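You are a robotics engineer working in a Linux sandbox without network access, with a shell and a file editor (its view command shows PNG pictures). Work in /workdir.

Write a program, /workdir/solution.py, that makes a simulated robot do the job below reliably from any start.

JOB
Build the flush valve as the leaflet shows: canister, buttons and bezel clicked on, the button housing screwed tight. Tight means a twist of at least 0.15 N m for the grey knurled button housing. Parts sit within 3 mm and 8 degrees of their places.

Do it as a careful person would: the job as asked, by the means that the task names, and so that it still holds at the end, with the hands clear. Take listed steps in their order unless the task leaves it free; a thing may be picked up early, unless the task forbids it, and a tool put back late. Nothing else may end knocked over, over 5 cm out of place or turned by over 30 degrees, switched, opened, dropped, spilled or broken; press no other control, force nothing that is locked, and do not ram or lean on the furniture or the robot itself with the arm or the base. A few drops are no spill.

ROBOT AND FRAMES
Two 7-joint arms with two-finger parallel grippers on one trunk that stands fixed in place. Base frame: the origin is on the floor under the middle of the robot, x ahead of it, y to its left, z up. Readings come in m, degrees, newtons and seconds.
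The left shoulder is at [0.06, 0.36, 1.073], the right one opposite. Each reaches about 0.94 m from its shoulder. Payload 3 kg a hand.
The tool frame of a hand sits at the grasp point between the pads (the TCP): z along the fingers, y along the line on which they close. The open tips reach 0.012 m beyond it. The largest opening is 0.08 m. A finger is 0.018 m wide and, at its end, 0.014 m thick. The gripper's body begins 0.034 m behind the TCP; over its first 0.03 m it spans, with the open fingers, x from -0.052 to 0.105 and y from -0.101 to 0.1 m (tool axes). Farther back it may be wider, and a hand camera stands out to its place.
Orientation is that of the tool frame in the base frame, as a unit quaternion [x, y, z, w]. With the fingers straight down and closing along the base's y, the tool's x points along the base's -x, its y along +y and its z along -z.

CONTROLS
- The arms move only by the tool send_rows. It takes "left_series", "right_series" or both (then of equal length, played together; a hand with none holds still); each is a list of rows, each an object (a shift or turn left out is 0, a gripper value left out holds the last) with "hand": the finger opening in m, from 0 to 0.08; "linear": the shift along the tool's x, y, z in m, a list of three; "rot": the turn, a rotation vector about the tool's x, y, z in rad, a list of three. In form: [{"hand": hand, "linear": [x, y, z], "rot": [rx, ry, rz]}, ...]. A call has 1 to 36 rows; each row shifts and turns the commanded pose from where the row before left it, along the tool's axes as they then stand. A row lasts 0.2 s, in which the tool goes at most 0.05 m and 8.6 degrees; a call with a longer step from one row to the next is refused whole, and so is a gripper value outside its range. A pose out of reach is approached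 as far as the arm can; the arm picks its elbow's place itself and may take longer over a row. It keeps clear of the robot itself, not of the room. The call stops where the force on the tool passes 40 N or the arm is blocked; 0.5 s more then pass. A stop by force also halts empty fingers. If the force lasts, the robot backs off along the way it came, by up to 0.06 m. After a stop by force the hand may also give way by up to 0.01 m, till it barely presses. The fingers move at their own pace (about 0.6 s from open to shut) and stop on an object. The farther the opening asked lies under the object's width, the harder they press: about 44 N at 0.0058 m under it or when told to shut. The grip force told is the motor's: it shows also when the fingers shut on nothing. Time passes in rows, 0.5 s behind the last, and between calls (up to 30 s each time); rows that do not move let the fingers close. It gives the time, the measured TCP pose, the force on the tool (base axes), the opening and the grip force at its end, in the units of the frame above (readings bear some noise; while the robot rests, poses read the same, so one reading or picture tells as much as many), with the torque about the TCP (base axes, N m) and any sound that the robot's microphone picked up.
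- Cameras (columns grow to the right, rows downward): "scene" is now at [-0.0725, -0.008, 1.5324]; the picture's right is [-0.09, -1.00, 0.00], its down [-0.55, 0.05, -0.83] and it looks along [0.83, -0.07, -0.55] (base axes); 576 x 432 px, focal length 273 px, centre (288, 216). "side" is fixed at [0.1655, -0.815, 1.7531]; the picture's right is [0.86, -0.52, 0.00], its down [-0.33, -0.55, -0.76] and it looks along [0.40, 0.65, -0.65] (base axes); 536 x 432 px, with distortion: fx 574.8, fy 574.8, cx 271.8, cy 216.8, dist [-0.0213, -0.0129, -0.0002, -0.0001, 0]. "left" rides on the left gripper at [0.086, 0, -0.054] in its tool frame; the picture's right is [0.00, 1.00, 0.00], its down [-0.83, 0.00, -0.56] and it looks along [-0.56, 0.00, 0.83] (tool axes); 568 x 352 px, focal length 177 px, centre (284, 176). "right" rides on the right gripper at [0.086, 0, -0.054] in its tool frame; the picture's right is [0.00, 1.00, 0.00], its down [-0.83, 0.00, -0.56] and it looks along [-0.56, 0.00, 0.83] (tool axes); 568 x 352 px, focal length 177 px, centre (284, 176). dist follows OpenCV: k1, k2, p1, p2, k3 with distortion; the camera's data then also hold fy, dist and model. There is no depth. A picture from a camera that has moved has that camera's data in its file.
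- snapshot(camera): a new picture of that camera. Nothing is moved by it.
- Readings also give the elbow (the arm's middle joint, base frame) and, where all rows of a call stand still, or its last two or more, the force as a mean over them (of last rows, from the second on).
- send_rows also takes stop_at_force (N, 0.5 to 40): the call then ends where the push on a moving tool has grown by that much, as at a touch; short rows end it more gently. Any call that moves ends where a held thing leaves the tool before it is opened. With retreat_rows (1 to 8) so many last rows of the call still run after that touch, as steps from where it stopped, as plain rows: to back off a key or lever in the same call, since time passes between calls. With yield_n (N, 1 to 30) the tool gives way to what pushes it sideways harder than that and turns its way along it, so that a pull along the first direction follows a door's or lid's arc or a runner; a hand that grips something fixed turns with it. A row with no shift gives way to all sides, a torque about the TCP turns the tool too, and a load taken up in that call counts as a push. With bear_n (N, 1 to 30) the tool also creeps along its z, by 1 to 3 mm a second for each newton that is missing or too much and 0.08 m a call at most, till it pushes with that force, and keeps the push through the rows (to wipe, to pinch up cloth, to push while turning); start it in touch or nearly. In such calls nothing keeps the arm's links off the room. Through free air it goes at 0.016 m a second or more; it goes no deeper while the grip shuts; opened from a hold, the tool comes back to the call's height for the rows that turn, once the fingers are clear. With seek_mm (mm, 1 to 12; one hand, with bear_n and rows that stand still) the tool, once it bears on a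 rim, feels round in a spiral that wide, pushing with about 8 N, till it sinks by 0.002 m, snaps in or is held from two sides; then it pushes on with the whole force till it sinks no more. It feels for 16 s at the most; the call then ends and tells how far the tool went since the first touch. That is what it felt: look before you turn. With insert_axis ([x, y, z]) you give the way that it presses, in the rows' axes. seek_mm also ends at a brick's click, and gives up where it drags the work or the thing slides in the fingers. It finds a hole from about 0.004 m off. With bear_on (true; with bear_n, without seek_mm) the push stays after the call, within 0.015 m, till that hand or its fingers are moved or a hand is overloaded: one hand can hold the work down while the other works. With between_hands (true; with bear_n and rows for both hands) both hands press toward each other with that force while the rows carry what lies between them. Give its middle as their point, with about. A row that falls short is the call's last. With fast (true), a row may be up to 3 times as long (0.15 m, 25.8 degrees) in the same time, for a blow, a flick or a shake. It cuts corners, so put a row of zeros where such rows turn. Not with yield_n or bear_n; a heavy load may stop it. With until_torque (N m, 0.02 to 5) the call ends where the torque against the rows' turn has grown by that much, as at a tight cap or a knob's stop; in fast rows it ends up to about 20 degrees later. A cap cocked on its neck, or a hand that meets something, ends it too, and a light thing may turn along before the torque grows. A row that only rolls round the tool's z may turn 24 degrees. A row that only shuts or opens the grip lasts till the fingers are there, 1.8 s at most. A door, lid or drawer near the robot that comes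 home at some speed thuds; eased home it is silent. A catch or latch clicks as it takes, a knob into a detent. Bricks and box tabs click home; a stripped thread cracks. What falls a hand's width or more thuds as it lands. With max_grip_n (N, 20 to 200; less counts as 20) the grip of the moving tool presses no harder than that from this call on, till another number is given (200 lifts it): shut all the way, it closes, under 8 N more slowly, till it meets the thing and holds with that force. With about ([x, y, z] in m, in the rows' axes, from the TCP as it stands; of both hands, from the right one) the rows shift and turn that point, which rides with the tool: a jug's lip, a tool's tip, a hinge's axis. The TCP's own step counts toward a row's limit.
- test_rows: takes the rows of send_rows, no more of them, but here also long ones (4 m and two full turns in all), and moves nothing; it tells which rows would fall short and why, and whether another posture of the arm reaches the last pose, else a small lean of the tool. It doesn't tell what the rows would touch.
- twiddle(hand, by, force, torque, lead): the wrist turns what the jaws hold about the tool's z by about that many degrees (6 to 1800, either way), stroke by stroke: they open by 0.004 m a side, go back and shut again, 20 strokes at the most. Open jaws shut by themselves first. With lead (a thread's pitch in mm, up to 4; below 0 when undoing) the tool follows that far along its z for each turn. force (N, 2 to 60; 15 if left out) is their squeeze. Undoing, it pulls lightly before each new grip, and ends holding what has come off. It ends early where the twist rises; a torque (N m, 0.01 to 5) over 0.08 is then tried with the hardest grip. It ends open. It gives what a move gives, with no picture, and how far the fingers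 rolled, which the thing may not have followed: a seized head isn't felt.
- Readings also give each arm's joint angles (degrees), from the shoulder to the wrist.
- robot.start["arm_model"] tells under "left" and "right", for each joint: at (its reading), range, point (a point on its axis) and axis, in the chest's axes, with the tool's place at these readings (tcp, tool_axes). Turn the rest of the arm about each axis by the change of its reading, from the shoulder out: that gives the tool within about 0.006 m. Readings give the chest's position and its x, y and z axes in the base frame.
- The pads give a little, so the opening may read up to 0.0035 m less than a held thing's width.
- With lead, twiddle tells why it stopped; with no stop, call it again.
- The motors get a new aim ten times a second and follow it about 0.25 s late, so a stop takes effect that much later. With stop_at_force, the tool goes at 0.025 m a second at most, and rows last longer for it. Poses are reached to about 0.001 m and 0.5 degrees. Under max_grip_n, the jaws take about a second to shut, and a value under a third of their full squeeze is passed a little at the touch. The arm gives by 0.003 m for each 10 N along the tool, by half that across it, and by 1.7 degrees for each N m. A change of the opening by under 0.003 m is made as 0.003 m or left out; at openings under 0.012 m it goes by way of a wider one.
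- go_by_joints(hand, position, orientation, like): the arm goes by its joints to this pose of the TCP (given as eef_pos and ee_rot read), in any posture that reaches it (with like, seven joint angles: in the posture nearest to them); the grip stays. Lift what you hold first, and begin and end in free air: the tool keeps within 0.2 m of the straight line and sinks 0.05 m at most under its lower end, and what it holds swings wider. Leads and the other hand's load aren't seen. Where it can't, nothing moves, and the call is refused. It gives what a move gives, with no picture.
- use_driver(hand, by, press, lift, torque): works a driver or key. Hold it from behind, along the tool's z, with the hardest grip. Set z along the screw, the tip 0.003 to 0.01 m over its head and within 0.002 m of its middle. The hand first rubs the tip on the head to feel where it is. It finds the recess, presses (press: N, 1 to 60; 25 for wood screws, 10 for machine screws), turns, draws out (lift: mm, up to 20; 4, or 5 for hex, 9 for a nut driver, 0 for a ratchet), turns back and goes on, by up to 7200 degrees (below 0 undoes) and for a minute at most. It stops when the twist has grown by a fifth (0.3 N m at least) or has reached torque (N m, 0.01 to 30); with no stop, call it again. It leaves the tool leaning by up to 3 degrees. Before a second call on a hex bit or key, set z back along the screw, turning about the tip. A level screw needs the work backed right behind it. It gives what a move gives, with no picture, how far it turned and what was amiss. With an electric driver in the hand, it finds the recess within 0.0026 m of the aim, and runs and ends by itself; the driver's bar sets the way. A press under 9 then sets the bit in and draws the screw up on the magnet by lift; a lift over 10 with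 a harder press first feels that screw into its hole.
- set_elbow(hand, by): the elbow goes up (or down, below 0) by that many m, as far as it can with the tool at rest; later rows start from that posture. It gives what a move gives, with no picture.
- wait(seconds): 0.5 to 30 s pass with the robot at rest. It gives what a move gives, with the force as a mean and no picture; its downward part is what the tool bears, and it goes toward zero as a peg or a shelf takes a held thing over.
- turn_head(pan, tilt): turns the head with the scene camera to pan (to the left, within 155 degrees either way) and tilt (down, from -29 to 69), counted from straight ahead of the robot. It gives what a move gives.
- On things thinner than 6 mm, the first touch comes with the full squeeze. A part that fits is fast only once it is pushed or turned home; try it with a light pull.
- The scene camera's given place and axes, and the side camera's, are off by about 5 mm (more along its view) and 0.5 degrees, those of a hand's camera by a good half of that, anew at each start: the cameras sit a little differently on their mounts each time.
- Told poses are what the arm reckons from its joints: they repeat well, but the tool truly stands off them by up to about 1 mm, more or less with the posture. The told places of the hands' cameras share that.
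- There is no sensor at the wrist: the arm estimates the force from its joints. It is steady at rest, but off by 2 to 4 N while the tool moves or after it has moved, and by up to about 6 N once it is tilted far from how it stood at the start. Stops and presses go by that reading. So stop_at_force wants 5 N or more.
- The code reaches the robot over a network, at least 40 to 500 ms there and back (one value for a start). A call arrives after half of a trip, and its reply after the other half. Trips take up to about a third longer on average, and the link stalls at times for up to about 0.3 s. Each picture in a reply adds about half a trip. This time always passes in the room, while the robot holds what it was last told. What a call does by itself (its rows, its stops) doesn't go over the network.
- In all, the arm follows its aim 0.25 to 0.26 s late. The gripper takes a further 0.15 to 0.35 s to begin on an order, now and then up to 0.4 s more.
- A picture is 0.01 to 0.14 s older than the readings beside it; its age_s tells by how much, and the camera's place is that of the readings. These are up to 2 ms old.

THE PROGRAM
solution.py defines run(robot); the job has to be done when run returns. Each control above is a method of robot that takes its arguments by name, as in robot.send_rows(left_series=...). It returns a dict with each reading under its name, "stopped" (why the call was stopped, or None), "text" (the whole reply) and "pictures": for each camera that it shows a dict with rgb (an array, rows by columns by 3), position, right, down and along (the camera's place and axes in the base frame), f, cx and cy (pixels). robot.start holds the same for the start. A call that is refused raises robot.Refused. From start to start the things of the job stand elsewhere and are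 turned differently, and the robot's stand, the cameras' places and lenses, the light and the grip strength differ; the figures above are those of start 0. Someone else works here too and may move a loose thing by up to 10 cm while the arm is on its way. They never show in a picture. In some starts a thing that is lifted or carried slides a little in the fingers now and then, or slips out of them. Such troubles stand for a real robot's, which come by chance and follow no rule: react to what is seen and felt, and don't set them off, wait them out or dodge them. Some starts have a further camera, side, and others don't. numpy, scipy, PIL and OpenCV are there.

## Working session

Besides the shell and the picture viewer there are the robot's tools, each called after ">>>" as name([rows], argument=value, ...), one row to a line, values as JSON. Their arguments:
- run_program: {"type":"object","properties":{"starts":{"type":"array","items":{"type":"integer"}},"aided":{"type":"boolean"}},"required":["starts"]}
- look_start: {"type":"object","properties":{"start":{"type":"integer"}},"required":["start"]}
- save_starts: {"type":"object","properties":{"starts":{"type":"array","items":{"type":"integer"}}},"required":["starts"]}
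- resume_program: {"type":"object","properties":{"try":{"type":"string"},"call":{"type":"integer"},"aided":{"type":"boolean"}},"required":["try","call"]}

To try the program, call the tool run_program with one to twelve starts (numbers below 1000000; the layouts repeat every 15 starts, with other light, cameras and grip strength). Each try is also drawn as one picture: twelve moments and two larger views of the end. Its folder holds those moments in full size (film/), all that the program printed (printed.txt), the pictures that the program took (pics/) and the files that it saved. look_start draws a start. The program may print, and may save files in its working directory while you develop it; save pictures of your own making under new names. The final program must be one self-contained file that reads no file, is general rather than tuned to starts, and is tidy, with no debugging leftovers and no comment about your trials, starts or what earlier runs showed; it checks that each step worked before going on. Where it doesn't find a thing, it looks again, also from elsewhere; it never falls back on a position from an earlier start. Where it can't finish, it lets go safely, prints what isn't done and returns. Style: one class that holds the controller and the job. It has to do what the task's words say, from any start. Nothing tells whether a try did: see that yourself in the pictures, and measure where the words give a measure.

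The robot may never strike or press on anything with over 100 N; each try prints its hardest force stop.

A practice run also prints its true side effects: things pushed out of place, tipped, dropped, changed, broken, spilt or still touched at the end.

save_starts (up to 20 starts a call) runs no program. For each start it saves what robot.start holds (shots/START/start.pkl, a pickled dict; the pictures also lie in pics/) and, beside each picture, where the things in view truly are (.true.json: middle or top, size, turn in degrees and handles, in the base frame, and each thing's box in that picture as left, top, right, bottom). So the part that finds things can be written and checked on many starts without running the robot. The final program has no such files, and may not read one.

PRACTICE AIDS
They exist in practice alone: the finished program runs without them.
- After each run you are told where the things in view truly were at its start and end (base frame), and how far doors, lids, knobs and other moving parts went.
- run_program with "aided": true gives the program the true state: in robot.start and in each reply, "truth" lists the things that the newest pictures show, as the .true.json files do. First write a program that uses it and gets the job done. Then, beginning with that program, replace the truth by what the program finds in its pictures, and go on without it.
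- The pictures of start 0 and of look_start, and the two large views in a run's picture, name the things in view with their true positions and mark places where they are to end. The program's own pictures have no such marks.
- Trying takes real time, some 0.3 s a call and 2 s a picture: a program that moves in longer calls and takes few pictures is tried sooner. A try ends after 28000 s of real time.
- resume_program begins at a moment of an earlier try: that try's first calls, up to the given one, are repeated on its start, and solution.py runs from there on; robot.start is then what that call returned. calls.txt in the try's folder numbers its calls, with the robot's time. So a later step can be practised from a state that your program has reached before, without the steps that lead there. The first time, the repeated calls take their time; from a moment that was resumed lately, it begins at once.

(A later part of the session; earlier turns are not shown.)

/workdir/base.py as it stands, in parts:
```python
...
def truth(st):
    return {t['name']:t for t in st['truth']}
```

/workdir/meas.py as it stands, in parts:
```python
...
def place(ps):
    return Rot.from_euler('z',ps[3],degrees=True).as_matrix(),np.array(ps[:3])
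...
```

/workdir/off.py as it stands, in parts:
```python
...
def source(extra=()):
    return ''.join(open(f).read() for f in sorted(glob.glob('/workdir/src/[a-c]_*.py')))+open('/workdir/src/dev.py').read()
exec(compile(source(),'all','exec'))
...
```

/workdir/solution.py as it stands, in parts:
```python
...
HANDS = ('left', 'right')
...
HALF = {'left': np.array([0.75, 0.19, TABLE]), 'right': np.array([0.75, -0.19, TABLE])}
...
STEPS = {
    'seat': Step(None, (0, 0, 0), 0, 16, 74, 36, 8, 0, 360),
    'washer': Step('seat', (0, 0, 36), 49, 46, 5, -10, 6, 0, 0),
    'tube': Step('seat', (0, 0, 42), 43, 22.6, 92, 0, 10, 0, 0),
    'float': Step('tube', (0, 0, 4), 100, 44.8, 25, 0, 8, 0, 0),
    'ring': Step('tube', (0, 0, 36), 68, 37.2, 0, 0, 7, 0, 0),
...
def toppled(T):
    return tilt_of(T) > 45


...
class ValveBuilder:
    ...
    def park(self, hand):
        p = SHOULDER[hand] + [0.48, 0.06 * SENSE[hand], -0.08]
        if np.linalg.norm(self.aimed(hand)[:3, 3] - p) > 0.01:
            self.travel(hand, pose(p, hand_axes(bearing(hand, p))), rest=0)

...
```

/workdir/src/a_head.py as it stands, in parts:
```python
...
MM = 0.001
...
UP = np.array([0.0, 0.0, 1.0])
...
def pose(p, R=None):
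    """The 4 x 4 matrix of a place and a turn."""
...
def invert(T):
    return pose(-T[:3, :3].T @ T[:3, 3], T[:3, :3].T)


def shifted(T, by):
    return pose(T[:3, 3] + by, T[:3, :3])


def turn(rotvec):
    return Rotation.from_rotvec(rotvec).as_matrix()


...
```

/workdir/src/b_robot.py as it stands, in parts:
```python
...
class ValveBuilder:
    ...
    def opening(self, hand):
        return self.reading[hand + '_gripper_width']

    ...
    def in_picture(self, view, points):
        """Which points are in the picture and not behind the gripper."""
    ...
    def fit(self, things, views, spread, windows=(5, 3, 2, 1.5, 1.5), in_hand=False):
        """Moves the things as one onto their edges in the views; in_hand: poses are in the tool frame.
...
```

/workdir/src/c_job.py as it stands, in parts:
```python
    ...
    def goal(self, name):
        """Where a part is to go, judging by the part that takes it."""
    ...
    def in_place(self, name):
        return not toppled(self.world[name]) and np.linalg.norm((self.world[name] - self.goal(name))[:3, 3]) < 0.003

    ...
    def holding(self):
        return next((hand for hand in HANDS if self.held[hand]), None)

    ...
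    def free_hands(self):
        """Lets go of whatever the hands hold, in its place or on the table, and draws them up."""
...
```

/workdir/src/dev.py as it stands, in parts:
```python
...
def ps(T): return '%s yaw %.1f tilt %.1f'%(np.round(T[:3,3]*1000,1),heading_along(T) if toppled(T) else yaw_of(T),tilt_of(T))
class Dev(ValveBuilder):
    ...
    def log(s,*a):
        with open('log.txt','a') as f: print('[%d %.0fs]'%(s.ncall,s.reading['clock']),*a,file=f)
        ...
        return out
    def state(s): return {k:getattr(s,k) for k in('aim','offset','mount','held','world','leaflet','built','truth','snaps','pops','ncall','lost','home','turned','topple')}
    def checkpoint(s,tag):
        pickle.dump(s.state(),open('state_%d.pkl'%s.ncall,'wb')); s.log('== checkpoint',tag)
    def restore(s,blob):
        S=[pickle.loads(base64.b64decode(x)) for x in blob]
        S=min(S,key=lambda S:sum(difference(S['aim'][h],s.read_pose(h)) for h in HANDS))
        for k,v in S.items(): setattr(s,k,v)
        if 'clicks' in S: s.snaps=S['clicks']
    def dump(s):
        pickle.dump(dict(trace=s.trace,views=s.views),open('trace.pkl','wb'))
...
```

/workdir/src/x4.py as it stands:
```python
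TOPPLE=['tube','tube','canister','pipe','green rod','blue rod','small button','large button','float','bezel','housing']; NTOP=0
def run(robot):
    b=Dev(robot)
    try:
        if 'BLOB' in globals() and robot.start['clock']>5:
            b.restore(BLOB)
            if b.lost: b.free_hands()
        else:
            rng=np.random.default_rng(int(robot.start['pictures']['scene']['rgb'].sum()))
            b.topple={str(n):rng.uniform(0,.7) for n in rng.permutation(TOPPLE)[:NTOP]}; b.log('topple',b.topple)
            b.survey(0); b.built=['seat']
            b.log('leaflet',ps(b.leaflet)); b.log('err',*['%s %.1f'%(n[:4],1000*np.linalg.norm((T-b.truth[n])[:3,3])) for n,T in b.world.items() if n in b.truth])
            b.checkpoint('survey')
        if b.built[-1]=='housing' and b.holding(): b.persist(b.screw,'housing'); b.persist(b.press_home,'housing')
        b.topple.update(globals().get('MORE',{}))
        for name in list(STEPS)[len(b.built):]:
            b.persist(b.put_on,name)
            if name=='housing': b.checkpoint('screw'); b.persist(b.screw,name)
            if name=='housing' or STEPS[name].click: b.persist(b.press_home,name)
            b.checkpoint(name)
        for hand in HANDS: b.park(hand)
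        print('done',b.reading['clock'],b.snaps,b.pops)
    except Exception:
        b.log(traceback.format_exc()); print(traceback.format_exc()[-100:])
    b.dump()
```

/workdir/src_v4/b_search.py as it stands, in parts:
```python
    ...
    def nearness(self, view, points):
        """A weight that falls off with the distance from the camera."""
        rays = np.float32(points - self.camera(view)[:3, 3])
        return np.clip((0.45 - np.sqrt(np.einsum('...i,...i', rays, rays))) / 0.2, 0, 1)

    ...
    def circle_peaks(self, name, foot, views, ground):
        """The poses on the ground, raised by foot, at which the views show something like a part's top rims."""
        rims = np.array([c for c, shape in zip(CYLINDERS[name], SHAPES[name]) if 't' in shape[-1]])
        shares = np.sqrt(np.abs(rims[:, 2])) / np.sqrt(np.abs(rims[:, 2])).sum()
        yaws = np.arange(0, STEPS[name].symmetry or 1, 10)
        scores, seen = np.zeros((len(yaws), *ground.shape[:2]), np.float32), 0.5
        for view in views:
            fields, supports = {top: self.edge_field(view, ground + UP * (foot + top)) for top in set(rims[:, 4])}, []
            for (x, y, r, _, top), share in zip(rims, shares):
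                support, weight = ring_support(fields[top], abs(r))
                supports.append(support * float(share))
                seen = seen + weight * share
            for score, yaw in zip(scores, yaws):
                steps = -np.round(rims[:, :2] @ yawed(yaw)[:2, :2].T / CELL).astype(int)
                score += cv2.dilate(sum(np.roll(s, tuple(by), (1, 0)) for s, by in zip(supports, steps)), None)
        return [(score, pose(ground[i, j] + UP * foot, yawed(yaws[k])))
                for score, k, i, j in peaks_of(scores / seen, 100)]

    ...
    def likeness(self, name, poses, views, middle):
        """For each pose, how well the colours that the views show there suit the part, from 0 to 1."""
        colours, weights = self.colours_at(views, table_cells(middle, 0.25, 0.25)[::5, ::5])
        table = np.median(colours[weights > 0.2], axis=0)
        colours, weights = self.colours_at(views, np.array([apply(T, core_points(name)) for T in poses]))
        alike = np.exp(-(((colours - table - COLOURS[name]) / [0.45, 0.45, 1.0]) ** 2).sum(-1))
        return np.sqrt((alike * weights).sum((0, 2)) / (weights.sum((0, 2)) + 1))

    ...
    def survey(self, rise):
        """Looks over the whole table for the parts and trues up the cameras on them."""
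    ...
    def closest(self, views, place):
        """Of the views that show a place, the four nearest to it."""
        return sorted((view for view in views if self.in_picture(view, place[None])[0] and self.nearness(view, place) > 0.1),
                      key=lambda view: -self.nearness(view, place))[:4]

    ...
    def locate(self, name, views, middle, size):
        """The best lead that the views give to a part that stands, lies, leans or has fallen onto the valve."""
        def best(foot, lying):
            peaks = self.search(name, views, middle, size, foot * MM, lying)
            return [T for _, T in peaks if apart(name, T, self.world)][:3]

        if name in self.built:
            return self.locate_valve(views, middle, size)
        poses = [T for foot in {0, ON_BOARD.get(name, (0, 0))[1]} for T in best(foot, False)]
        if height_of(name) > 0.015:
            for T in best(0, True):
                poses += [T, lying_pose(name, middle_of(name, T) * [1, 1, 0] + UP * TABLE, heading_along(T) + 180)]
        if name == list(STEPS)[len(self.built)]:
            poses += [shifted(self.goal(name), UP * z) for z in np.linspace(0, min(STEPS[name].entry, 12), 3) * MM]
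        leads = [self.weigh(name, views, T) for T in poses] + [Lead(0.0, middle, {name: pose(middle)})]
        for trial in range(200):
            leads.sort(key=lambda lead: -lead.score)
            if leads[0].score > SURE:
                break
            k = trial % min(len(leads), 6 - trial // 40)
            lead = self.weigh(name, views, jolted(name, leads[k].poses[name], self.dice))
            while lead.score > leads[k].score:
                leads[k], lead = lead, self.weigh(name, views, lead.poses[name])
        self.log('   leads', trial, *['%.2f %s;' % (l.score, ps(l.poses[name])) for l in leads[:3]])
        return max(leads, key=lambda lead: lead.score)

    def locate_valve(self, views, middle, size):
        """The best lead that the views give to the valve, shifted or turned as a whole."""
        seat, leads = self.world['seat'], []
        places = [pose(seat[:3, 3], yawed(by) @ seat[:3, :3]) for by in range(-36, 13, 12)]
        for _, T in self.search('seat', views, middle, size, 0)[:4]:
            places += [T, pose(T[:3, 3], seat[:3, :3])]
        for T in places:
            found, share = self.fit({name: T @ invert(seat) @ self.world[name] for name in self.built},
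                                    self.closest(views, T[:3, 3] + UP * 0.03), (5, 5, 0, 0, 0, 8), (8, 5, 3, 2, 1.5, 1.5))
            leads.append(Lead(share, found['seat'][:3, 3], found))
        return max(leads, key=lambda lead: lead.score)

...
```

```bash
cd /workdir && sed -n 1,270p src/c_job.py
```

```text
    # ------------------------------------------------------------------ planning

    def goal(self, name):
        """Where a part is to go, judging by the part that takes it."""
        step = STEPS[name]
        mate = self.world[step.mate]
        yaw = yaw_of(mate)
        if step.mate == 'canister':
            along = self.world['pipe'][:3, 3] + self.world['pipe'][:3, 2] * 0.11 - mate[:3, 3]
            yaw = np.degrees(np.arctan2(along[1], along[0])) + THREAD_TURN * (name == 'housing')
        return pose(mate[:3, 3], yawed(yaw)) @ pose(np.array(step.place) * MM)

    def near_goal(self, name, T):
        """Whether a part stands in its place or on the way down to it."""
        return STEPS[name].mate in self.built and np.linalg.norm((T - self.goal(name))[:2, 3]) < 0.003 and not toppled(T)

    def on_valve(self, name):
        """The target of putting a part in its place: its poses, the way in, and how far it may be let fall."""
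        step = STEPS[name]
        slack = 0 if step.click or name == 'housing' else max(step.entry - 8, 0) * MM
        poses = [self.goal(name) @ pose(np.zeros(3), yawed(by)) for by in range(0, 360, step.symmetry or 10)]
        return SimpleNamespace(poses=poses, entry=step.entry * MM, slack=slack, final=True)

    def on_table(self, name):
        """The targets of setting a part down on a free spot: standing, or else lying with its foot to the back."""
        room = {tuple(p): self.clearance(p[None], [name])
                for p in grid(np.arange(0.6, 0.77, 0.02), np.arange(-0.3, 0.31, 0.02), [TABLE])}
        spots = []
        for p in np.array(sorted(room, key=lambda p: 0.05 * (p[0] + abs(p[1])) - min(room[p], 0.08))):
            if room[tuple(p)] > radius_of(name) + 0.012 and all(np.linalg.norm(p - q) > 0.07 for q in spots):
                spots.append(p)
        standing = [pose(p, yawed(by)) for p in spots[:4] for by in range(0, 360, 15)]
        lying = [lying_pose(name, p, by) for p in spots[:6] for by in range(150, 211, 15)]
        lying = [T for T in lying if self.clearance(apply(T, hull_points(name)), [name]) > 0.012]
        slack = 0.02 if height_of(name) < 2.5 * radius_of(name) else 0.003
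        return [SimpleNamespace(poses=poses, entry=0.0, slack=slack, final=False) for poses in (standing, lying)]

    def rate(self, hand, T, points, skip, rise, slack=0.0):
        """How good a tool pose is (below 0: no good), and how far within slack it must be raised to be free."""
        roll, lean = wrist_roll(hand, T), 180 - tilt_of(T)
        if lean > 80 or abs(roll + 45) > 150 or (arm := posture(hand, T)).spare < 0.01:
            return -1.0, 0.0
        reach = min(arm.spare, spare_reach(hand, shifted(T, UP * rise))) - 0.01
        if reach < 0 or (arm.bend > 20 and (arm.twist > 95 or abs(roll + wrap(arm.roll - roll) + 45) > 150)):
            return -1.0, 0.0
        aside = np.degrees(np.arcsin(np.prod(np.sin(np.radians([arm.twist, arm.bend])))))
        points = np.vstack([apply(T, points), arm.wrist + grid([-0.05, 0.05], [-0.05, 0.05], [-0.07])])
        raised = max(TABLE + 0.001 - points[:, 2].min(), 0)
        while raised <= slack and (gap := self.clearance(points + UP * raised, [skip]) - 0.002) < 0:
            raised += max(-gap, 0.001)
        if raised > slack:
            return -1.0, 0.0
        return (3 + min(gap / 0.02, 1) + min(reach / 0.03, 1) - abs(roll) / 900 * (1 + min(lean, 20) / 5)
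                - (lean + aside) / 100 - raised / 0.05), raised

    def standing_grips(self, hand, name):
        """Widths and tool poses to take a part that stands, in groups that hold a round part alike."""
        step, T = STEPS[name], self.world[name]
        first, stride = (0, 180) if name == 'brace' else (bearing(hand, T[:3, 3]) - yaw_of(T), 10)
        for pitch in range(-50, 76, 5):
            tips = 0.012 * np.cos(np.radians(pitch)) + 0.009 * abs(np.sin(np.radians(pitch)))
            height = max(step.grip * MM, step.floor * MM + tips + 0.0025, TABLE - T[2, 3] + tips + 0.0015)
            yield step.width * MM, [T @ pose(UP * height, hand_axes(first + by, pitch)) for by in range(0, 360, stride)]

    def lying_grips(self, hand, name):
        """The same for a part that lies: across it or, if it is short, end to end or askew.

        A part too thin for the middle of the pads is taken by their lower corner."""
        T, length = self.world[name], height_of(name)
        holds = [(2 * max(r for _, _, r, foot, top in CYLINDERS[name] if foot <= height <= top), height, 0)
                 for height in np.linspace(0.006, length - 0.004, 9 if length > 0.05 else 5)]
        if length < 0.05:
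            girth = 2 * radius_of(name)
            holds += [(length, length / 2, 90)] + [(width + 0.3 * other, length / 2, across + skew) for skew in (-22, 22)
                                                   for width, other, across in ((girth, length, 0), (length, girth, 90))]
        for (width, height, across), pitch, flip in product(holds, range(-50, 31, 5), (0, 180)):
            group, shut, fingers = [], gripper_points(width + 0.005), gripper_points(width + PLAY)[:108]
            for side in (0, -10, 10, -20, 20) if width > 0.02 and not across else (0,):
                R = turn(T[:3, 2] * np.radians(side)) @ hand_axes(heading_along(T) + across + flip, pitch)
                corner = R @ [0.009 * np.sign(pitch), 0, 0.012]
                for part in (0, 0.2, 0.4, 0.6, 0.7, 0.8):
                    P = pose(apply(T, UP * height) - part * corner, R)
                    tips = apply(P, fingers)
                    if (spare_reach(hand, P) > 0 and tips[:, 2].min() > TABLE + 0.0012
                            and not touches(name, apply(invert(T) @ P, shut), 0.002)
                            and self.clearance(tips, [name]) > 0.002):
                        group.append(P)
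                        break
            yield width, group

    def best_place(self, hand, held, target):
        """The best way to bring a part that is held like this to the target, or None."""
        points, plans = gripper_points(held.width + PLAY), []
        for goal in (goal for goal in target.poses if toppled(goal) or abs(held.pose[1, 2]) < 0.15):
            place = goal @ invert(held.pose)
            score, drop = self.rate(hand, place, points, held.name, target.entry + 0.02, target.slack)
            if score > 0:
                plans.append(SimpleNamespace(score=score - abs(held.pose[1, 2] * held.pose[1, :2]).sum() * 3, hand=hand,
                                             width=held.width, goal=goal, place=place, drop=drop, final=target.final))
        return max(plans, key=lambda plan: plan.score, default=None)

    def plan(self, name, targets):
        """The best hand and tool poses to take a part where it is and to bring it to the first target possible."""
        T, picks = self.world[name], []
        for hand in HANDS:
            for width, group in (self.lying_grips if toppled(T) else self.standing_grips)(hand, name):
                points = gripper_points(width + PLAY)
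                rated = [(self.rate(hand, P, points, name, 0.05)[0], P) for P in group]
                rated = sorted(((score + self.dice.uniform(0, 0.2 * self.attempt), hand, width, P)
                                for score, P in rated if score > 0), key=lambda pick: -pick[0])
                picks += rated if STEPS[name].symmetry and not toppled(T) else rated[:1]
        for target in targets:
            best = None
            for score, hand, width, P in sorted(picks, key=lambda pick: -pick[0]):
                if best and score + 5 < best.score:
                    break
                plan = self.best_place(hand, SimpleNamespace(name=name, pose=invert(P) @ T, width=width), target)
                if plan and (not best or score + plan.score > best.score):
                    best, plan.pick, plan.score = plan, P, score + plan.score
            if best:
                return best
        raise self.missing(name, f'no arm can take the {name} where it is')

    # ------------------------------------------------------------------ measuring

    def look(self, hand, hover, opening=None):
        """Pictures from both sides of the hover pose, where there is room, and then from that pose."""
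        views = []
        first = np.sign(hover[:3, 1] @ (self.aimed(hand) - hover)[:3, 3]) or 1
        for side in (first, -first):
            for shift, rise in ((0.045, 0.01), (0.03, 0.01), (0.045, 0.04), (0.03, 0.04)):
                T = shifted(hover, hover[:3, 1] * side * shift + UP * rise)
                if spare_reach(hand, T) > 0.006 and self.clearance(apply(T, self.bulk(hand, opening))) > 0.008:
                    self.travel(hand, T, opening, rest=2)
                    views.append(self.snap(hand))
                    break
        self.travel(hand, hover, opening, rest=2)
        return views + [self.snap(hand)]

    def measure(self, guesses, views, spread, least):
        """Measures things that stand as one, from the best guess; their known height trues up the camera.

        Tells whether at least that share of their edges was found."""
        guess, (found, share) = max(((guess, self.fit(guess, views, spread)) for guess in guesses), key=lambda g: g[1][1])
        if share >= least:
            name, hand = next(iter(found)), views[0].hand
            sink = UP * (middle_of(name, guess[name]) - middle_of(name, found[name]))[2]
            sink *= abs(sink[2]) < 0.0025
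            self.world.update({name: shifted(T, sink) for name, T in found.items()})
            self.mount[hand] = shifted(self.mount[hand], sink @ views[0].tool[:3, :3])
        return share >= least

    def measure_loose(self, name, views):
        before = self.world[name]
        peaks = [] if askew(before) else self.search(name, views, before[:3, 3], 0.06, before[2, 3] - TABLE)[:2]
        others = [T for score, T in peaks
                  if score > 0.2 and apart(name, T, self.world) and np.linalg.norm((T - before)[:3, 3]) > 0.002]
        lean = 1.5 if askew(before) or name in ('pipe', 'green rod', 'blue rod') else 0
        if not self.measure([{name: T} for T in [before] + others], views, (3, 3, 1, lean, lean, 10),
                            max(0.48 - 0.04 * self.attempt, 0.36)):
            raise self.missing(name, f'the {name} is not where it was')

    def measure_valve(self, mate, views):
        """Measures the valve as a whole, and then the part of it that matters now."""
        valve = {name: self.world[name] for name in self.built}
        if not self.measure([valve], views, (3, 3, 1, 0, 0, 4), 0.42):
            lead = self.locate_valve(views, valve['seat'][:3, 3], 0.13)
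            if not self.measure([lead.poses], views, (3, 3, 1, 0, 0, 4), max(0.42 - 0.04 * self.attempt, 0.3)):
                raise self.missing('seat', 'the valve is not where it was')
        names = self.built[self.built.index(mate):] if mate == 'housing' else [mate]
        if names != self.built:
            self.world.update(self.refit(names, views, 12 * (mate == 'housing')))

    def refit(self, names, views, doubt):
        """The poses of some parts of the valve, which may have turned about its axis by that many degrees."""
        parts, axis = {name: self.world[name] for name in names}, self.world['seat'][:3, 3]
        windows = (8, 8, 6, 6, 4, 3, 2, 1.5) if doubt else (3, 2, 1.5, 1.5)
        fits = {by: self.fit(spun(parts, axis, by), views, (1, 1, 0.5, 0, 0, 3), windows)
                for by in range(-doubt, doubt + 1, 4)}
        return fits[max(fits, key=lambda by: fits[by][1] - 0.002 * abs(by))][0]

    def measure_held(self, hand, views, doubtful):
        """Measures how the part sits in the fingers, where it may have slid down or, more seldom, swung round."""
        held, down, fits = self.held[hand], -views[-1].tool[2, :3], []
        for slide, swing in product(np.arange(-3, 9.1, 1.5), range(-12, 13, 4)):
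            guess = pose(down * slide * MM, turn([0, np.radians(swing), 0])) @ held.pose
            found, share = self.fit({held.name: guess}, views[-2:], (0.6, 1, 0.8, 0.5, 1.5 if swing else 0.7, 0.7),
                                    (4, 3, 2, 1.5), in_hand=True)
            odds = 0.01 * abs(slide) + 0.003 * abs(swing) + (0.04 if doubtful else 0.09) * bool(swing)
            fits.append((share - odds, found[held.name]))
        score, found = max(fits, key=lambda outcome: outcome[0])
        self.log('held', '%.2f' % score, (found - held.pose)[:3, 3] * 1000, 'swing %.1f' % tilt_of(invert(held.pose) @ found))
        if score < 0.3:
            raise Trouble(f'the {held.name} does not sit in the fingers as it should')
        held.pose = found

    # ------------------------------------------------------------------ handling

    def settle(self, hand, goal, point):
        """Comes down on the goal, and again until a point that rides with the tool is well over its mark."""
        for attempt in range(4):
            self.go(hand, *[shifted(goal, UP * 0.005)][:attempt], goal, step=0.005, rest=2)
            miss = apply(self.tool(hand), point) - apply(goal, point)
            self.log('   settle', miss * 1000)
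            if np.linalg.norm(miss[:2]) < (0.3 + 0.1 * attempt) * MM:
                break

    def grasp(self, hand, name, pick, width):
        """Looks at a part from close by and shuts the fingers on it."""
        before = self.world[name]
        grip = invert(before) @ pick
        hover = shifted(pick, UP * (apply(before, hull_points(name))[:, 2].max() + 0.028 - pick[2, 3]))
        self.park(HANDS[hand == 'left'])
        views = self.look(hand, hover, width + PLAY)
        if name in self.built:
            self.measure_valve(name, views)
        else:
            self.measure_loose(name, views)
        if not STEPS[name].symmetry and not toppled(before):
            self.world[name] = self.world[name] @ pose(np.zeros(3), yawed(yaw_of(before) - yaw_of(self.world[name])))
        if difference(self.world[name] @ grip, pick) > 0.025:
            raise Trouble(f'the {name} has been moved')
        pick = self.world[name] @ grip
        self.go(hand, shifted(pick, UP * (hover[2, 3] - pick[2, 3] - 0.008)), rest=0)
        if self.move(hand, shifted(pick, UP * 0.004), step=0.005, rest=0, stop_at_force=12):
            raise self.missing(name, f'the fingers met something on their way down to the {name}')
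        self.settle(hand, pick, np.zeros(3))
        self.set_fingers(hand, 0)
        self.log('grip', self.opening(hand) * 1000, self.reading[hand + '_grasp_force'], self.reading[hand + '_contact_force'])
        if not -(0.014 if toppled(before) else 0.004) < self.opening(hand) - width < 0.002 or self.opening(hand) < 0.006:
            raise self.missing(name, f'the fingers did not shut on the {name}')
        inside = invert(self.tool(hand)) @ self.world.pop(name)
        inside[1, 3] = -inside[1, :3] @ grip[:3, 3]
        self.held[hand] = SimpleNamespace(name=name, pose=inside, width=self.opening(hand) + 0.001)

    def release(self, hand):
        """Opens the fingers and draws them up clear of everything under them."""
        held, self.held[hand] = self.held[hand], None
        self.world[held.name] = self.tool(hand) @ held.pose
        self.set_fingers(hand, held.width + PLAY)
        rise = 0.02
        while rise < 0.15 and self.clearance(apply(shifted(self.aimed(hand), UP * rise), self.bulk(hand, 0))) < 0.012:
            rise += 0.005
        self.go(hand, shifted(self.aimed(hand), UP * rise), step=0.015, rest=2)

    def let_down(self, hand, depth):
        """Lowers the held part by that much, or until it rests on something, and lets go of it."""
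        self.move(hand, shifted(self.aimed(hand), -UP * depth), step=0.002, stop_at_force=7)
        self.release(hand)

    def set_down(self, plan):
        """Puts the held part on its spot of the table."""
        hand, name = plan.hand, self.held[plan.hand].name
        self.travel(hand, shifted(plan.goal @ invert(self.held[hand].pose), UP * (plan.drop + 0.006)))
        self.let_down(hand, 0.006 if plan.drop else 0.009)
        self.world[name] = plan.goal

    def carrying_pose(self, plan, goal, rise):
        """The tool pose that has the held part upright, this far over the goal."""
        held = self.held[plan.hand]
        yaw, symmetry = yaw_of(plan.place @ held.pose), STEPS[held.name].symmetry
        if symmetry:
            yaw += wrap(yaw_of(goal) - yaw, symmetry)
        return pose(goal[:3, 3] + UP * rise, yawed(yaw)) @ invert(held.pose)

    def level(self, hand, goal):
        """How far the held part's foot is over the goal."""
        return (self.tool(hand) @ self.held[hand].pose)[2, 3] - goal[2, 3]
```

```bash
cd /workdir && sed -n 271,530p src/c_job.py
```

```text
    def insert(self, name, plan):
        """Threads the held part on: until it clicks, or as far as its place or as the fingers can follow it."""
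        hand, step, snaps = plan.hand, STEPS[name], self.snaps
        over = step.entry * MM + 0.012
        for round_ in range(3):
            hover = self.carrying_pose(plan, self.goal(name), over)
            views = self.look(hand, hover)
            self.measure_valve(step.mate, views)
            self.measure_held(hand, views, round_ + self.attempt > 0)
            goal, level = self.goal(name), step.entry * MM
            if difference(hover, self.carrying_pose(plan, goal, over)) > 0.012:
                plan = self.best_place(hand, self.held[hand], self.on_valve(name))
                self.log('note replanned', bool(plan))
                if not plan:
                    break
                continue
            for k, nudge in enumerate(NUDGES):
                line = shifted(goal, nudge)
                self.settle(hand, self.carrying_pose(plan, line, level + 0.0025), self.held[hand].pose[:3, 3])
                end = plan.drop or -0.003
                stopped = self.move(hand, self.carrying_pose(plan, line, max(level - 0.007, end)),
                                    step=step.push / 6000, stop_at_force=step.push)
                self.log('entry', bool(stopped), *self.state_of(hand, goal))
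                if not stopped and level - 0.007 > end:
                    self.move(hand, self.carrying_pose(plan, line, end), step=0.003, stop_at_force=step.push)
                    self.log('down', '', *self.state_of(hand, goal))
                level = self.level(hand, goal)
                if step.click and level < 0.003 and self.snaps == snaps:
                    self.press(hand, step.click + 3 * k)
                if self.snaps > snaps if step.click else level < plan.drop + 0.003:
                    return
            self.go(hand, self.carrying_pose(plan, goal, over), step=0.01)
        raise Trouble(f'the {name} does not go on')

    def press(self, hand, force):
        """Presses the held part down, slanting inward by as much as the arm bends outward."""
        inward = yawed(bearing(hand, self.aimed(hand)[:3, 3])) @ [-0.1, 0, -1]
        self.move(hand, shifted(self.aimed(hand), inward * 0.025), step=0.002, stop_at_force=min(force, 34))
        self.log('click', force, self.reading[hand + '_contact_force'])

    def twist(self, hand, degrees, press, **options):
        """Turns the held housing clockwise while pressing on it, giving way to what pushes the tool sideways."""
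        T, count = self.tool(hand), int(abs(degrees) / 8) + 1
        bend = yawed(bearing(hand, T[:3, 3]))[:, 0] * (press - self.push(hand)) * 0.055 * MM
        give = np.array(self.reading[hand + '_contact_force']) * [0.08, 0.08, 0] * MM
        rows = [{'rot': [0, 0, float(np.radians(degrees / count))]} for _ in range(count)] + [{}] * 3
        rows[0]['linear'] = ((give - bend) @ T[:3, :3]).tolist()
        self.call('send_rows', **{hand + '_series': rows}, bear_n=press, **options)
        self.aim[hand] = shifted(self.read_pose(hand), -UP * self.push(hand) * 0.55 * MM)
        self.turned += heading_of(hand, T) - heading_of(hand, self.tool(hand))
        self.log('twist %.0f' % degrees, (self.tool(hand) - T)[:3, 3] * 1000, 'roll %.0f turned %.0f' % (wrist_roll(hand, self.tool(hand)), self.turned),
                 self.reading[hand + '_contact_force'], self.reading[hand + '_moment'])
        return self.reading[hand + '_moment'][2]

    def let_go(self, hand):
        """Takes the push off a part of the valve and releases it."""
        for _ in range(3):
            if self.push(hand) > 4:
                T = self.tool(hand)
                self.aim[hand] = shifted(self.read_pose(hand), -UP * self.push(hand) * 0.55 * MM)
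                self.move(hand, T, rest=2)
        self.release(hand)

    def take_top(self, name):
        """Takes the valve's top part from above, the wrist wound up for a clockwise turn. Returns the hand."""
        step = STEPS[name]
        p = apply(self.world[name], UP * (step.floor + 14.5) * MM)
        hand = nearest_hand(p)
        heading = bearing(hand, p) + {'left': 100, 'right': 190}[hand]
        self.grasp(hand, name, pose(p, hand_axes(heading)), step.width * MM)
        return hand

    # ------------------------------------------------------------------ the job

    def draw_seat_near(self):
        """Shifts the seat a little if one of the arms would have to stretch over it."""
        def stretch(T, which=max):
            return which(np.linalg.norm((T[:3, 3] - SHOULDER[hand])[:2]) for hand in HANDS)

        def room(T):
            others = np.array([W[:2, 3] for name, W in self.world.items() if name not in self.built])
            return min(np.linalg.norm(others - apply(T, [x, 0, 0])[:2], axis=1).min() for x in (0, 0.058))

        seat = self.world['seat']
        if self.home is not None and stretch(seat, min) < 0.78:
            return
        limit = max(0.04, stretch(seat, min) - 0.765)
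        places = [shifted(seat, by * limit) for by in grid(np.arange(-8, 1), np.arange(-8, 9), [0]) / 8
                  if np.linalg.norm(by) <= 1]
        places = [T for T in places if room(T) >= min(room(seat), 0.078) and self.clearance(
            apply(T, hull_points('seat')) * [1, 1, 0] + UP * TABLE, self.built) > 0.015]
        best = min(places + [seat], key=lambda T: max(stretch(T), 0.755) + 0.1 * np.linalg.norm(T - seat))
        if stretch(seat) > 0.775 and stretch(seat) - stretch(best) > 0.01:
            plan = self.plan('seat', [SimpleNamespace(poses=[best], entry=0.0, slack=0.0, final=False)])
            self.log('===== seat', plan.hand, (best - seat)[:3, 3] * 1000)
            self.grasp(plan.hand, 'seat', plan.pick, plan.width)
            self.go(plan.hand, shifted(self.aimed(plan.hand), UP * 0.005), step=0.003)
            self.set_down(plan)
            self.world.update({name: self.goal(name) for name in self.built[1:]})
        self.home = best

    def in_place(self, name):
        return not toppled(self.world[name]) and np.linalg.norm((self.world[name] - self.goal(name))[:3, 3]) < 0.003

    def check(self, hand, name, drop):
        """Makes sure by eye that a part has come down to its place from where it was let go."""
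        goal = self.goal(name)
        for rise in (0, 0.02):
            views = self.look(hand, shifted(self.aimed(hand), UP * rise)) if rise else [self.snap(hand)]
            found, share = max((self.fit({name: shifted(goal, UP * z)}, views, (1, 1, 1.5, 2, 2, 3))
                                for z in np.arange(0, drop + 0.001, 0.007)), key=lambda outcome: outcome[1])
            self.world.update(found)
            self.tr(name)
            if share > 0.42 and self.in_place(name) and self.likeness(name, [found[name]], views, goal[:3, 3])[0] > 0.25:
                return
        raise self.missing(name, f'the {name} has not ended in its place')

    def put_on(self, name):
        """Brings a part to its place or, where that cannot be, to a better spot. Tells whether it is in place."""
        step = STEPS[name]
        loose = not step.click and name != 'housing'
        if len(self.built) < 3:
            self.draw_seat_near()
        if not (loose and self.in_place(name)):
            direct = not (step.symmetry and toppled(self.world[name]))
            plan = self.plan(name, [self.on_valve(name)] * direct + self.on_table(name))
            hand = plan.hand
            self.log('=====', name, hand, 'pitch %.0f %.0f rolls %.0f %.0f drop %.0f' % (180 - tilt_of(plan.pick), 180 - tilt_of(plan.place), wrist_roll(hand, plan.pick), wrist_roll(hand, plan.place), plan.drop * 1000), '' if plan.final else 'to table')
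            self.grasp(hand, name, plan.pick, plan.width)
            self.go(hand, shifted(self.aimed(hand), UP * 0.04), step=0.015)
            self.mishap(hand, name)
            if not plan.final:
                self.set_down(plan)
                return False
            self.insert(name, plan)
            if not loose:
                self.built.append(name)
                return True
            self.release(hand)
            self.check(hand, name, plan.drop)
        self.world[name] = self.goal(name)
        self.built.append(name)
        return True

    def holding(self):
        return next((hand for hand in HANDS if self.held[hand]), None)

    def tighten(self, name):
        """Runs the housing down its thread and twists it until the pipe stops the brace, which is dragged along."""
        hand, yaw, twists = self.holding(), yaw_of(self.world['seat']), []
        while len(twists) < 3 or np.mean(twists[-2:]) < min(np.median(twists[:4]), 0.12) + TIGHT:
            if self.turned > THREAD_TURN + 400:
                raise Trouble('the housing does not get tight')
            room = 145 + SENSE[hand] * (wrist_roll(hand, self.tool(hand)) + 45) if hand else 0
            closing = self.turned > THREAD_TURN - 28
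            if room < (70 if closing and not twists else 10) or tilt_of(self.tool(hand)) < 178 or len(twists) > 23:
                if hand:
                    self.let_go(hand)
                hand = self.take_top(name)
                self.tr('housing', 'canister', 'seat')
                if twists and wrap(yaw - yaw_of(self.world['seat'])) > 12:
                    break
                twists = twists[:4]
            elif not closing:
                self.twist(hand, min(room, 100, THREAD_TURN - 23 - self.turned), 8, until_torque=0.45)
            else:
                twists.append(self.twist(hand, 2.5 if self.turned > THREAD_TURN - 3 else 4, 28))
        self.log('turned', self.turned)
        return hand

    def screw(self, name):
        """Screws the housing tight, eases the clamped stack back, and tells whether the brace is in line again.

        Under a light press and in small steps the stack turns on the seat, and the thread holds."""
        hand = self.tighten(name)
        self.yaws('tight')
        for degrees in [0] + [self.drag / 9] * 9:
            self.twist(hand, -degrees, (12, 14, 17, 9)[self.attempt % 4])
        self.let_go(hand)
        self.world[name] = pose(self.goal(name)[:3, 3] - UP * THREAD_LENGTH, yawed(yaw_of(self.world[name])))
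        seat = self.world['seat']
        views = self.look(hand, upright(hand, apply(seat, [0.05, 0, 0.2]), yaw_of(seat) + 180))
        self.measure_valve(name, views)
        for part in ('seat', 'brace'):
            self.world.update(self.refit([part], views, 12))
        self.world['pipe'] = self.goal('pipe')
        askance = wrap(yaw_of(self.world['brace']) - yaw_of(self.world['seat']), 180)
        self.yaws('back, seen B-S %.1f' % askance)
        self.drag = np.clip(self.drag - askance, BRACE_DRAG - 5, BRACE_DRAG + 5)
        return abs(askance) < 3.5 + 0.5 * self.attempt

    def poke(self, name):
        """Presses a part of the valve down with the fingertips, which stand to either side of the buttons on the bezel."""
        def over(rise):
            top = apply(self.world[name], UP * (height_of(name) + 0.012 + rise))
            return upright(hand, top, yaw_of(self.world.get('housing', np.eye(4))), 180)

        hand = nearest_hand(self.world[name][:3, 3])
        self.park(HANDS[hand == 'left'])
        self.measure_valve(STEPS[name].mate, self.look(hand, over(0.03), 0.032 * (name == 'bezel')))
        self.settle(hand, over(0.01), np.zeros(3))
        self.move(hand, over(-0.004), step=0.002, stop_at_force=6)
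        self.press(hand, 28 + 3 * self.attempt)
        self.go(hand, over(0.03), step=0.01)

    def press_home(self, name):
        """Lets go of the part put on last, and presses it again if a click has been heard to come undone."""
        def fast():
            return self.snaps - self.pops >= sum(STEPS[part].click > 0 for part in self.built)

        if hand := self.holding():
            self.let_go(hand)
            self.world[name] = self.goal(name)
        if not fast():
            self.log('===== poke', name)
            self.poke(name)
        return fast()

    def put_away(self, hand):
        """Sets the held part down on a free spot or, with no way to one, right where it is."""
        held = self.held[hand]
        plans = (self.best_place(hand, held, target) for target in self.on_table(held.name))
        with suppress(Trouble, StopIteration):
            self.set_down(next(filter(None, plans)))
        if self.held[hand]:
            self.let_down(hand, apply(self.aimed(hand), self.bulk(hand))[:, 2].min() - TABLE + 0.003)
            raise self.missing(held.name, f'there was no free spot for the {held.name}')

    def free_hands(self):
        """Lets go of whatever the hands hold, in its place or on the table, and draws them up."""
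        for hand, held in self.held.items():
            if held:
                (self.let_go if held.name in self.built else self.put_away)(hand)
            elif self.opening(hand) > 0.003 and self.reading[hand + '_grasp_force'] > 5:
                self.set_fingers(hand, self.opening(hand) + PLAY)
            if self.aimed(hand)[2, 3] < TABLE + 0.17:
                self.move(hand, shifted(self.aimed(hand), UP * (TABLE + 0.175 - self.aimed(hand)[2, 3])))

    def persist(self, action, name):
        """Does one step until it has worked; after any trouble, frees the hands and finds what is missing."""
        troubled = False
        for self.attempt in range(8):
            try:
                if troubled:
                    self.free_hands()
                for part in [part for part in ('seat', name) if part in self.lost]:
                    self.find_again(part, self.lost[part])
                    self.tr(part)
                    self.log('note found', part, ps(self.world[part]))
                    self.lost.pop(part, None)
                if action(name):
                    return
            except Trouble as trouble:
                troubled = True
                print(f'{name}: {trouble}')
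                self.log('note', trouble)
                self.checkpoint('trouble')
        raise Trouble(f'giving up on the {name}')
```

```bash
cd /workdir && cp -r src src_v5 && python - <<'E'
import re
p='src/c_job.py'; s=open(p).read()
s=s.replace('''    def near_goal(self, name, T):
        """Whether a part stands in its place or on the way down to it."""
        return STEPS[name].mate in self.built and np.linalg.norm((T - self.goal(name))[:2, 3]) < 0.003 and not toppled(T)
''','''    def due(self, name):
        """Whether a part is the next one to go on."""
        return list(STEPS).index(name) == len(self.built)

    def near_goal(self, name, T):
        """Whether the next part stands in its place or on the way down to it."""
        return self.due(name) and np.linalg.norm((T - self.goal(name))[:2, 3]) < 0.003 and not toppled(T)
''')
s=s.replace('''    # ------------------------------------------------------------------ the job

''','''    # ------------------------------------------------------------------ the job

    def take_stock(self, base):
        """Surveys the table, from another height each time, and tells whether the work can begin on the base.

        A part that three surveys do not show is looked for more closely when its turn comes."""
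        self.survey(0.02 * (self.attempt % 3))
        unseen = [name for name in STEPS if name not in self.world]
        if base in unseen or (unseen and self.attempt < 2):
            return False
        self.lost = {name: (HALF['left'] + HALF['right']) / 2 for name in unseen}
        self.built = [base]
        return True

''')
s+='''
    def build(self):
        """Does the leaflet's steps in their order, and ends with the hands empty and clear."""
        base, *to_do = STEPS
        try:
            self.persist(self.take_stock, base)
            while to_do:
                name = to_do[0]
                self.persist(self.put_on, name)
                if name == 'housing':
                    self.checkpoint('screw')
                    self.persist(self.screw, name)
                if name == 'housing' or STEPS[name].click:
                    self.persist(self.press_home, name)
                self.checkpoint(name)
                to_do.pop(0)
        except Trouble as trouble:
            print(trouble)
        finally:
            print(f'Not done: {", ".join(to_do)}.' if to_do else 'The flush valve is built.')
            self.withdraw()
'''
s=s.replace('''    def persist(self, action, name):''','''    def withdraw(self):
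        """Lets go safely of whatever is still held, and takes both hands away from the work."""
        for _ in range(3):
            with suppress(Trouble):
                if self.holding() or self.lost:
                    self.free_hands()
                for hand in HANDS:
                    self.park(hand)
                return
        print('The hands could not be taken clear.')

    def persist(self, action, name):''')
open(p,'w').write(s)
p='src/b_search.py'; s=open(p).read()
s=s.replace("if name == list(STEPS)[len(self.built)]:","if self.due(name):")
open(p,'w').write(s)
open('src/z_run.py','w').write('''

def run(robot):
    ValveBuilder(robot).build()
''')
open('src/x4.py','w').write('''TOPPLE=['tube','tube','canister','pipe','green rod','blue rod','small button','large button','float','bezel','housing']; NTOP=0
def run(robot):
    b=Dev(robot)
    try:
        if 'BLOB' in globals() and robot.start['clock']>5:
            b.restore(BLOB)
            if b.lost: b.free_hands()
            if b.built[-1]=='housing' and b.holding(): b.persist(b.screw,'housing'); b.persist(b.press_home,'housing')
            b.topple.update(globals().get('MORE',{}))
            for name in list(STEPS)[len(b.built):]:
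                b.persist(b.put_on,name)
                if name=='housing': b.checkpoint('screw'); b.persist(b.screw,name)
                if name=='housing' or STEPS[name].click: b.persist(b.press_home,name)
                b.checkpoint(name)
            b.withdraw()
        else:
            rng=np.random.default_rng(int(robot.start['pictures']['scene']['rgb'].sum()))
            b.topple={str(n):rng.uniform(0,.7) for n in rng.permutation(TOPPLE)[:NTOP]}; b.log('topple',b.topple)
            b.build()
        print('done',b.reading['clock'],b.snaps,b.pops)
    except Exception:
        b.log(traceback.format_exc()); print(traceback.format_exc()[-100:])
    b.dump()
''')
p='src/dev.py'; s=open(p).read()
s=s.replace('''    def state(s):''','''    def take_stock(s,base):
        ok=super().take_stock(base)
        s.log('leaflet',ps(s.leaflet)); s.log('err',*['%s %.1f'%(n[:4],1000*np.linalg.norm((T-s.truth[n])[:3,3])) for n,T in s.world.items() if n in s.truth])
        s.checkpoint('survey'); return ok
    def state(s):''')
open(p,'w').write(s)
open('final.py','w').write('''"""Writes the tidy single file from src/, without the development hooks."""
import ast, glob, sys
src=''.join(open(f).read() for f in sorted(glob.glob('/workdir/src/[a-c]_*.py'))+['/workdir/src/z_run.py'])
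HOOKS={'log','tr','yaws','report','checkpoint','note','mishap'}
drop=set()
for n in ast.walk(ast.parse(src)):
    if isinstance(n,ast.Expr) and isinstance(n.value,ast.Call) and isinstance(n.value.func,ast.Attribute) and n.value.func.attr in HOOKS \\
            and getattr(n.value.func.value,'id','')=='self': drop|=set(range(n.lineno,n.end_lineno+1))
out=''.join(l for i,l in enumerate(src.splitlines(True),1) if i not in drop)
out=out.replace('[:count]\\n\\nclass Trouble','[:count]\\n\\n\\nclass Trouble')
tree=ast.parse(out)
names=[n.id for n in ast.walk(tree) if isinstance(n,ast.Name) and isinstance(n.ctx,ast.Load)]+[n.attr for n in ast.walk(tree) if isinstance(n,ast.Attribute) and isinstance(n.ctx,ast.Load)]
for n in ast.walk(tree):
    if isinstance(n,ast.FunctionDef):
        if n.name not in names and n.name not in('run','__init__'): print('unused function',n.name)
        loads={m.id for m in ast.walk(n) if isinstance(m,ast.Name) and isinstance(m.ctx,ast.Load)}
        for m in {m.id for m in ast.walk(n) if isinstance(m,ast.Name) and isinstance(m.ctx,ast.Store)}|{a.arg for a in n.args.args}:
            if m not in loads and m not in('_','self'): print('unused variable',n.name,m)
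for n in tree.body:
    if isinstance(n,ast.Assign):
        for m in ast.walk(n.targets[0]):
            if isinstance(m,ast.Name) and m.id not in names: print('unused constant',m.id)
cls=[n for n in tree.body if isinstance(n,ast.ClassDef)][-1]
known={n.name for n in cls.body if isinstance(n,ast.FunctionDef)}|{n.attr for n in ast.walk(cls) if isinstance(n,ast.Attribute) and isinstance(n.ctx,ast.Store)}
for n in ast.walk(cls):
    if isinstance(n,ast.Attribute) and getattr(n.value,'id','')=='self' and n.attr not in known: print('unknown',n.attr,n.lineno)
print('lines',out.count('\\n'),'over 120:',[i for i,l in enumerate(out.splitlines(),1) if len(l)>120])
open(sys.argv[1] if len(sys.argv)>1 else '/workdir/solution.py','w').write(out)
''')
E
python final.py && python -c "import solution" && grep -n "truth\|log(" solution.py
```

```text
unused variable circle_peaks x
unused variable circle_peaks y
lines 1498 over 120: [283, 586, 860, 911, 1021, 1022, 1091, 1174, 1331, 1404]
735:        logs = np.log([10 + cv2.remap(view.image, np.float32(self.project(view, points)), None, cv2.INTER_LINEAR)
```

```bash
cd /workdir && for n in 283 586 860 911 1021 1022 1091 1174 1331 1404; do sed -n "${n}p" solution.py; done
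```

```text
    moved = pose(pivot + dice.normal(0, shift * MM, 3), turn(dice.normal(0, np.radians(swing)[[0, 0, 1]]))) @ shifted(T, -pivot)
        view = SimpleNamespace(hand=hand, tool=tool, f=picture['f'], centre=np.array([picture['cx'], picture['cy']]) - 0.5,
        return sorted((view for view in views if self.in_picture(view, place[None])[0] and self.nearness(view, place) > 0.1),
                                    self.closest(views, T[:3, 3] + UP * 0.03), (5, 5, 0, 0, 0, 8), (8, 5, 3, 2, 1.5, 1.5))
            holds += [(length, length / 2, 90)] + [(width + 0.3 * other, length / 2, across + skew) for skew in (-22, 22)
                                                   for width, other, across in ((girth, length, 0), (length, girth, 90))]
        guess, (found, share) = max(((guess, self.fit(guess, views, spread)) for guess in guesses), key=lambda g: g[1][1])
        if not -(0.014 if toppled(before) else 0.004) < self.opening(hand) - width < 0.002 or self.opening(hand) < 0.006:
            if share > 0.42 and self.in_place(name) and self.likeness(name, [found[name]], views, goal[:3, 3])[0] > 0.25:
        """Presses a part of the valve down with the fingertips, which stand to either side of the buttons on the bezel."""
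```

```bash
cd /workdir && cat > rep.py <<'E'
def rep(p,a,b,n=1):
    p='/workdir/src/'+p; s=open(p).read()
    assert s.count(a)==n,(s.count(a),a)
    open(p,'w').write(s.replace(a,b))
E
python - <<'E'
from rep import rep
rep('a_head.py','''    moved = pose(pivot + dice.normal(0, shift * MM, 3), turn(dice.normal(0, np.radians(swing)[[0, 0, 1]]))) @ shifted(T, -pivot)
''','''    jolt = pose(pivot + dice.normal(0, shift * MM, 3), turn(dice.normal(0, np.radians(swing)[[0, 0, 1]])))
    moved = jolt @ shifted(T, -pivot)
''')
rep('b_robot.py','''        view = SimpleNamespace(hand=hand, tool=tool, f=picture['f'], centre=np.array([picture['cx'], picture['cy']]) - 0.5,
''','''        view = SimpleNamespace(hand=hand, tool=tool, f=picture['f'],
                               centre=np.array([picture['cx'], picture['cy']]) - 0.5,
''')
rep('b_search.py','''        return sorted((view for view in views if self.in_picture(view, place[None])[0] and self.nearness(view, place) > 0.1),
                      key=lambda view: -self.nearness(view, place))[:4]
''','''        views = [view for view in views if self.in_picture(view, place[None])[0] and self.nearness(view, place) > 0.1]
        return sorted(views, key=lambda view: -self.nearness(view, place))[:4]
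''')
rep('b_search.py','''            found, share = self.fit({name: T @ invert(seat) @ self.world[name] for name in self.built},
                                    self.closest(views, T[:3, 3] + UP * 0.03), (5, 5, 0, 0, 0, 8), (8, 5, 3, 2, 1.5, 1.5))
''','''            valve = {name: T @ invert(seat) @ self.world[name] for name in self.built}
            found, share = self.fit(valve, self.closest(views, T[:3, 3] + UP * 0.03), (5, 5, 0, 0, 0, 8),
                                    (8, 5, 3, 2, 1.5, 1.5))
''')
rep('b_search.py','for (x, y, r, _, top), share in zip(rims, shares):','for (_, _, r, _, top), share in zip(rims, shares):')
rep('c_job.py','''            holds += [(length, length / 2, 90)] + [(width + 0.3 * other, length / 2, across + skew) for skew in (-22, 22)
                                                   for width, other, across in ((girth, length, 0), (length, girth, 90))]
''','''            holds += [(length, length / 2, 90)]
            holds += [(width + 0.3 * other, length / 2, across + skew) for skew in (-22, 22)
                      for width, other, across in ((girth, length, 0), (length, girth, 90))]
''')
rep('c_job.py','''        guess, (found, share) = max(((guess, self.fit(guess, views, spread)) for guess in guesses), key=lambda g: g[1][1])
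''','''        guess, found, share = max(((guess, *self.fit(guess, views, spread)) for guess in guesses), key=lambda g: g[2])
''')
rep('c_job.py','''        if not -(0.014 if toppled(before) else 0.004) < self.opening(hand) - width < 0.002 or self.opening(hand) < 0.006:
''','''        if not max(width - (0.014 if toppled(before) else 0.004), 0.006) < self.opening(hand) < width + 0.002:
''')
rep('c_job.py','''            if share > 0.42 and self.in_place(name) and self.likeness(name, [found[name]], views, goal[:3, 3])[0] > 0.25:
''','''            alike = self.likeness(name, [found[name]], views, goal[:3, 3])[0]
            if share > 0.42 and alike > 0.25 and self.in_place(name):
''')
rep('c_job.py','''"""Presses a part of the valve down with the fingertips, which stand to either side of the buttons on the bezel."""''','''"""Presses a part of the valve down with the fingertips; on the bezel they stand beside the buttons."""''')
E
python final.py && python -c "import solution" && cp solution.py final_v1.py
```

```text
lines 1503 over 120: []
```

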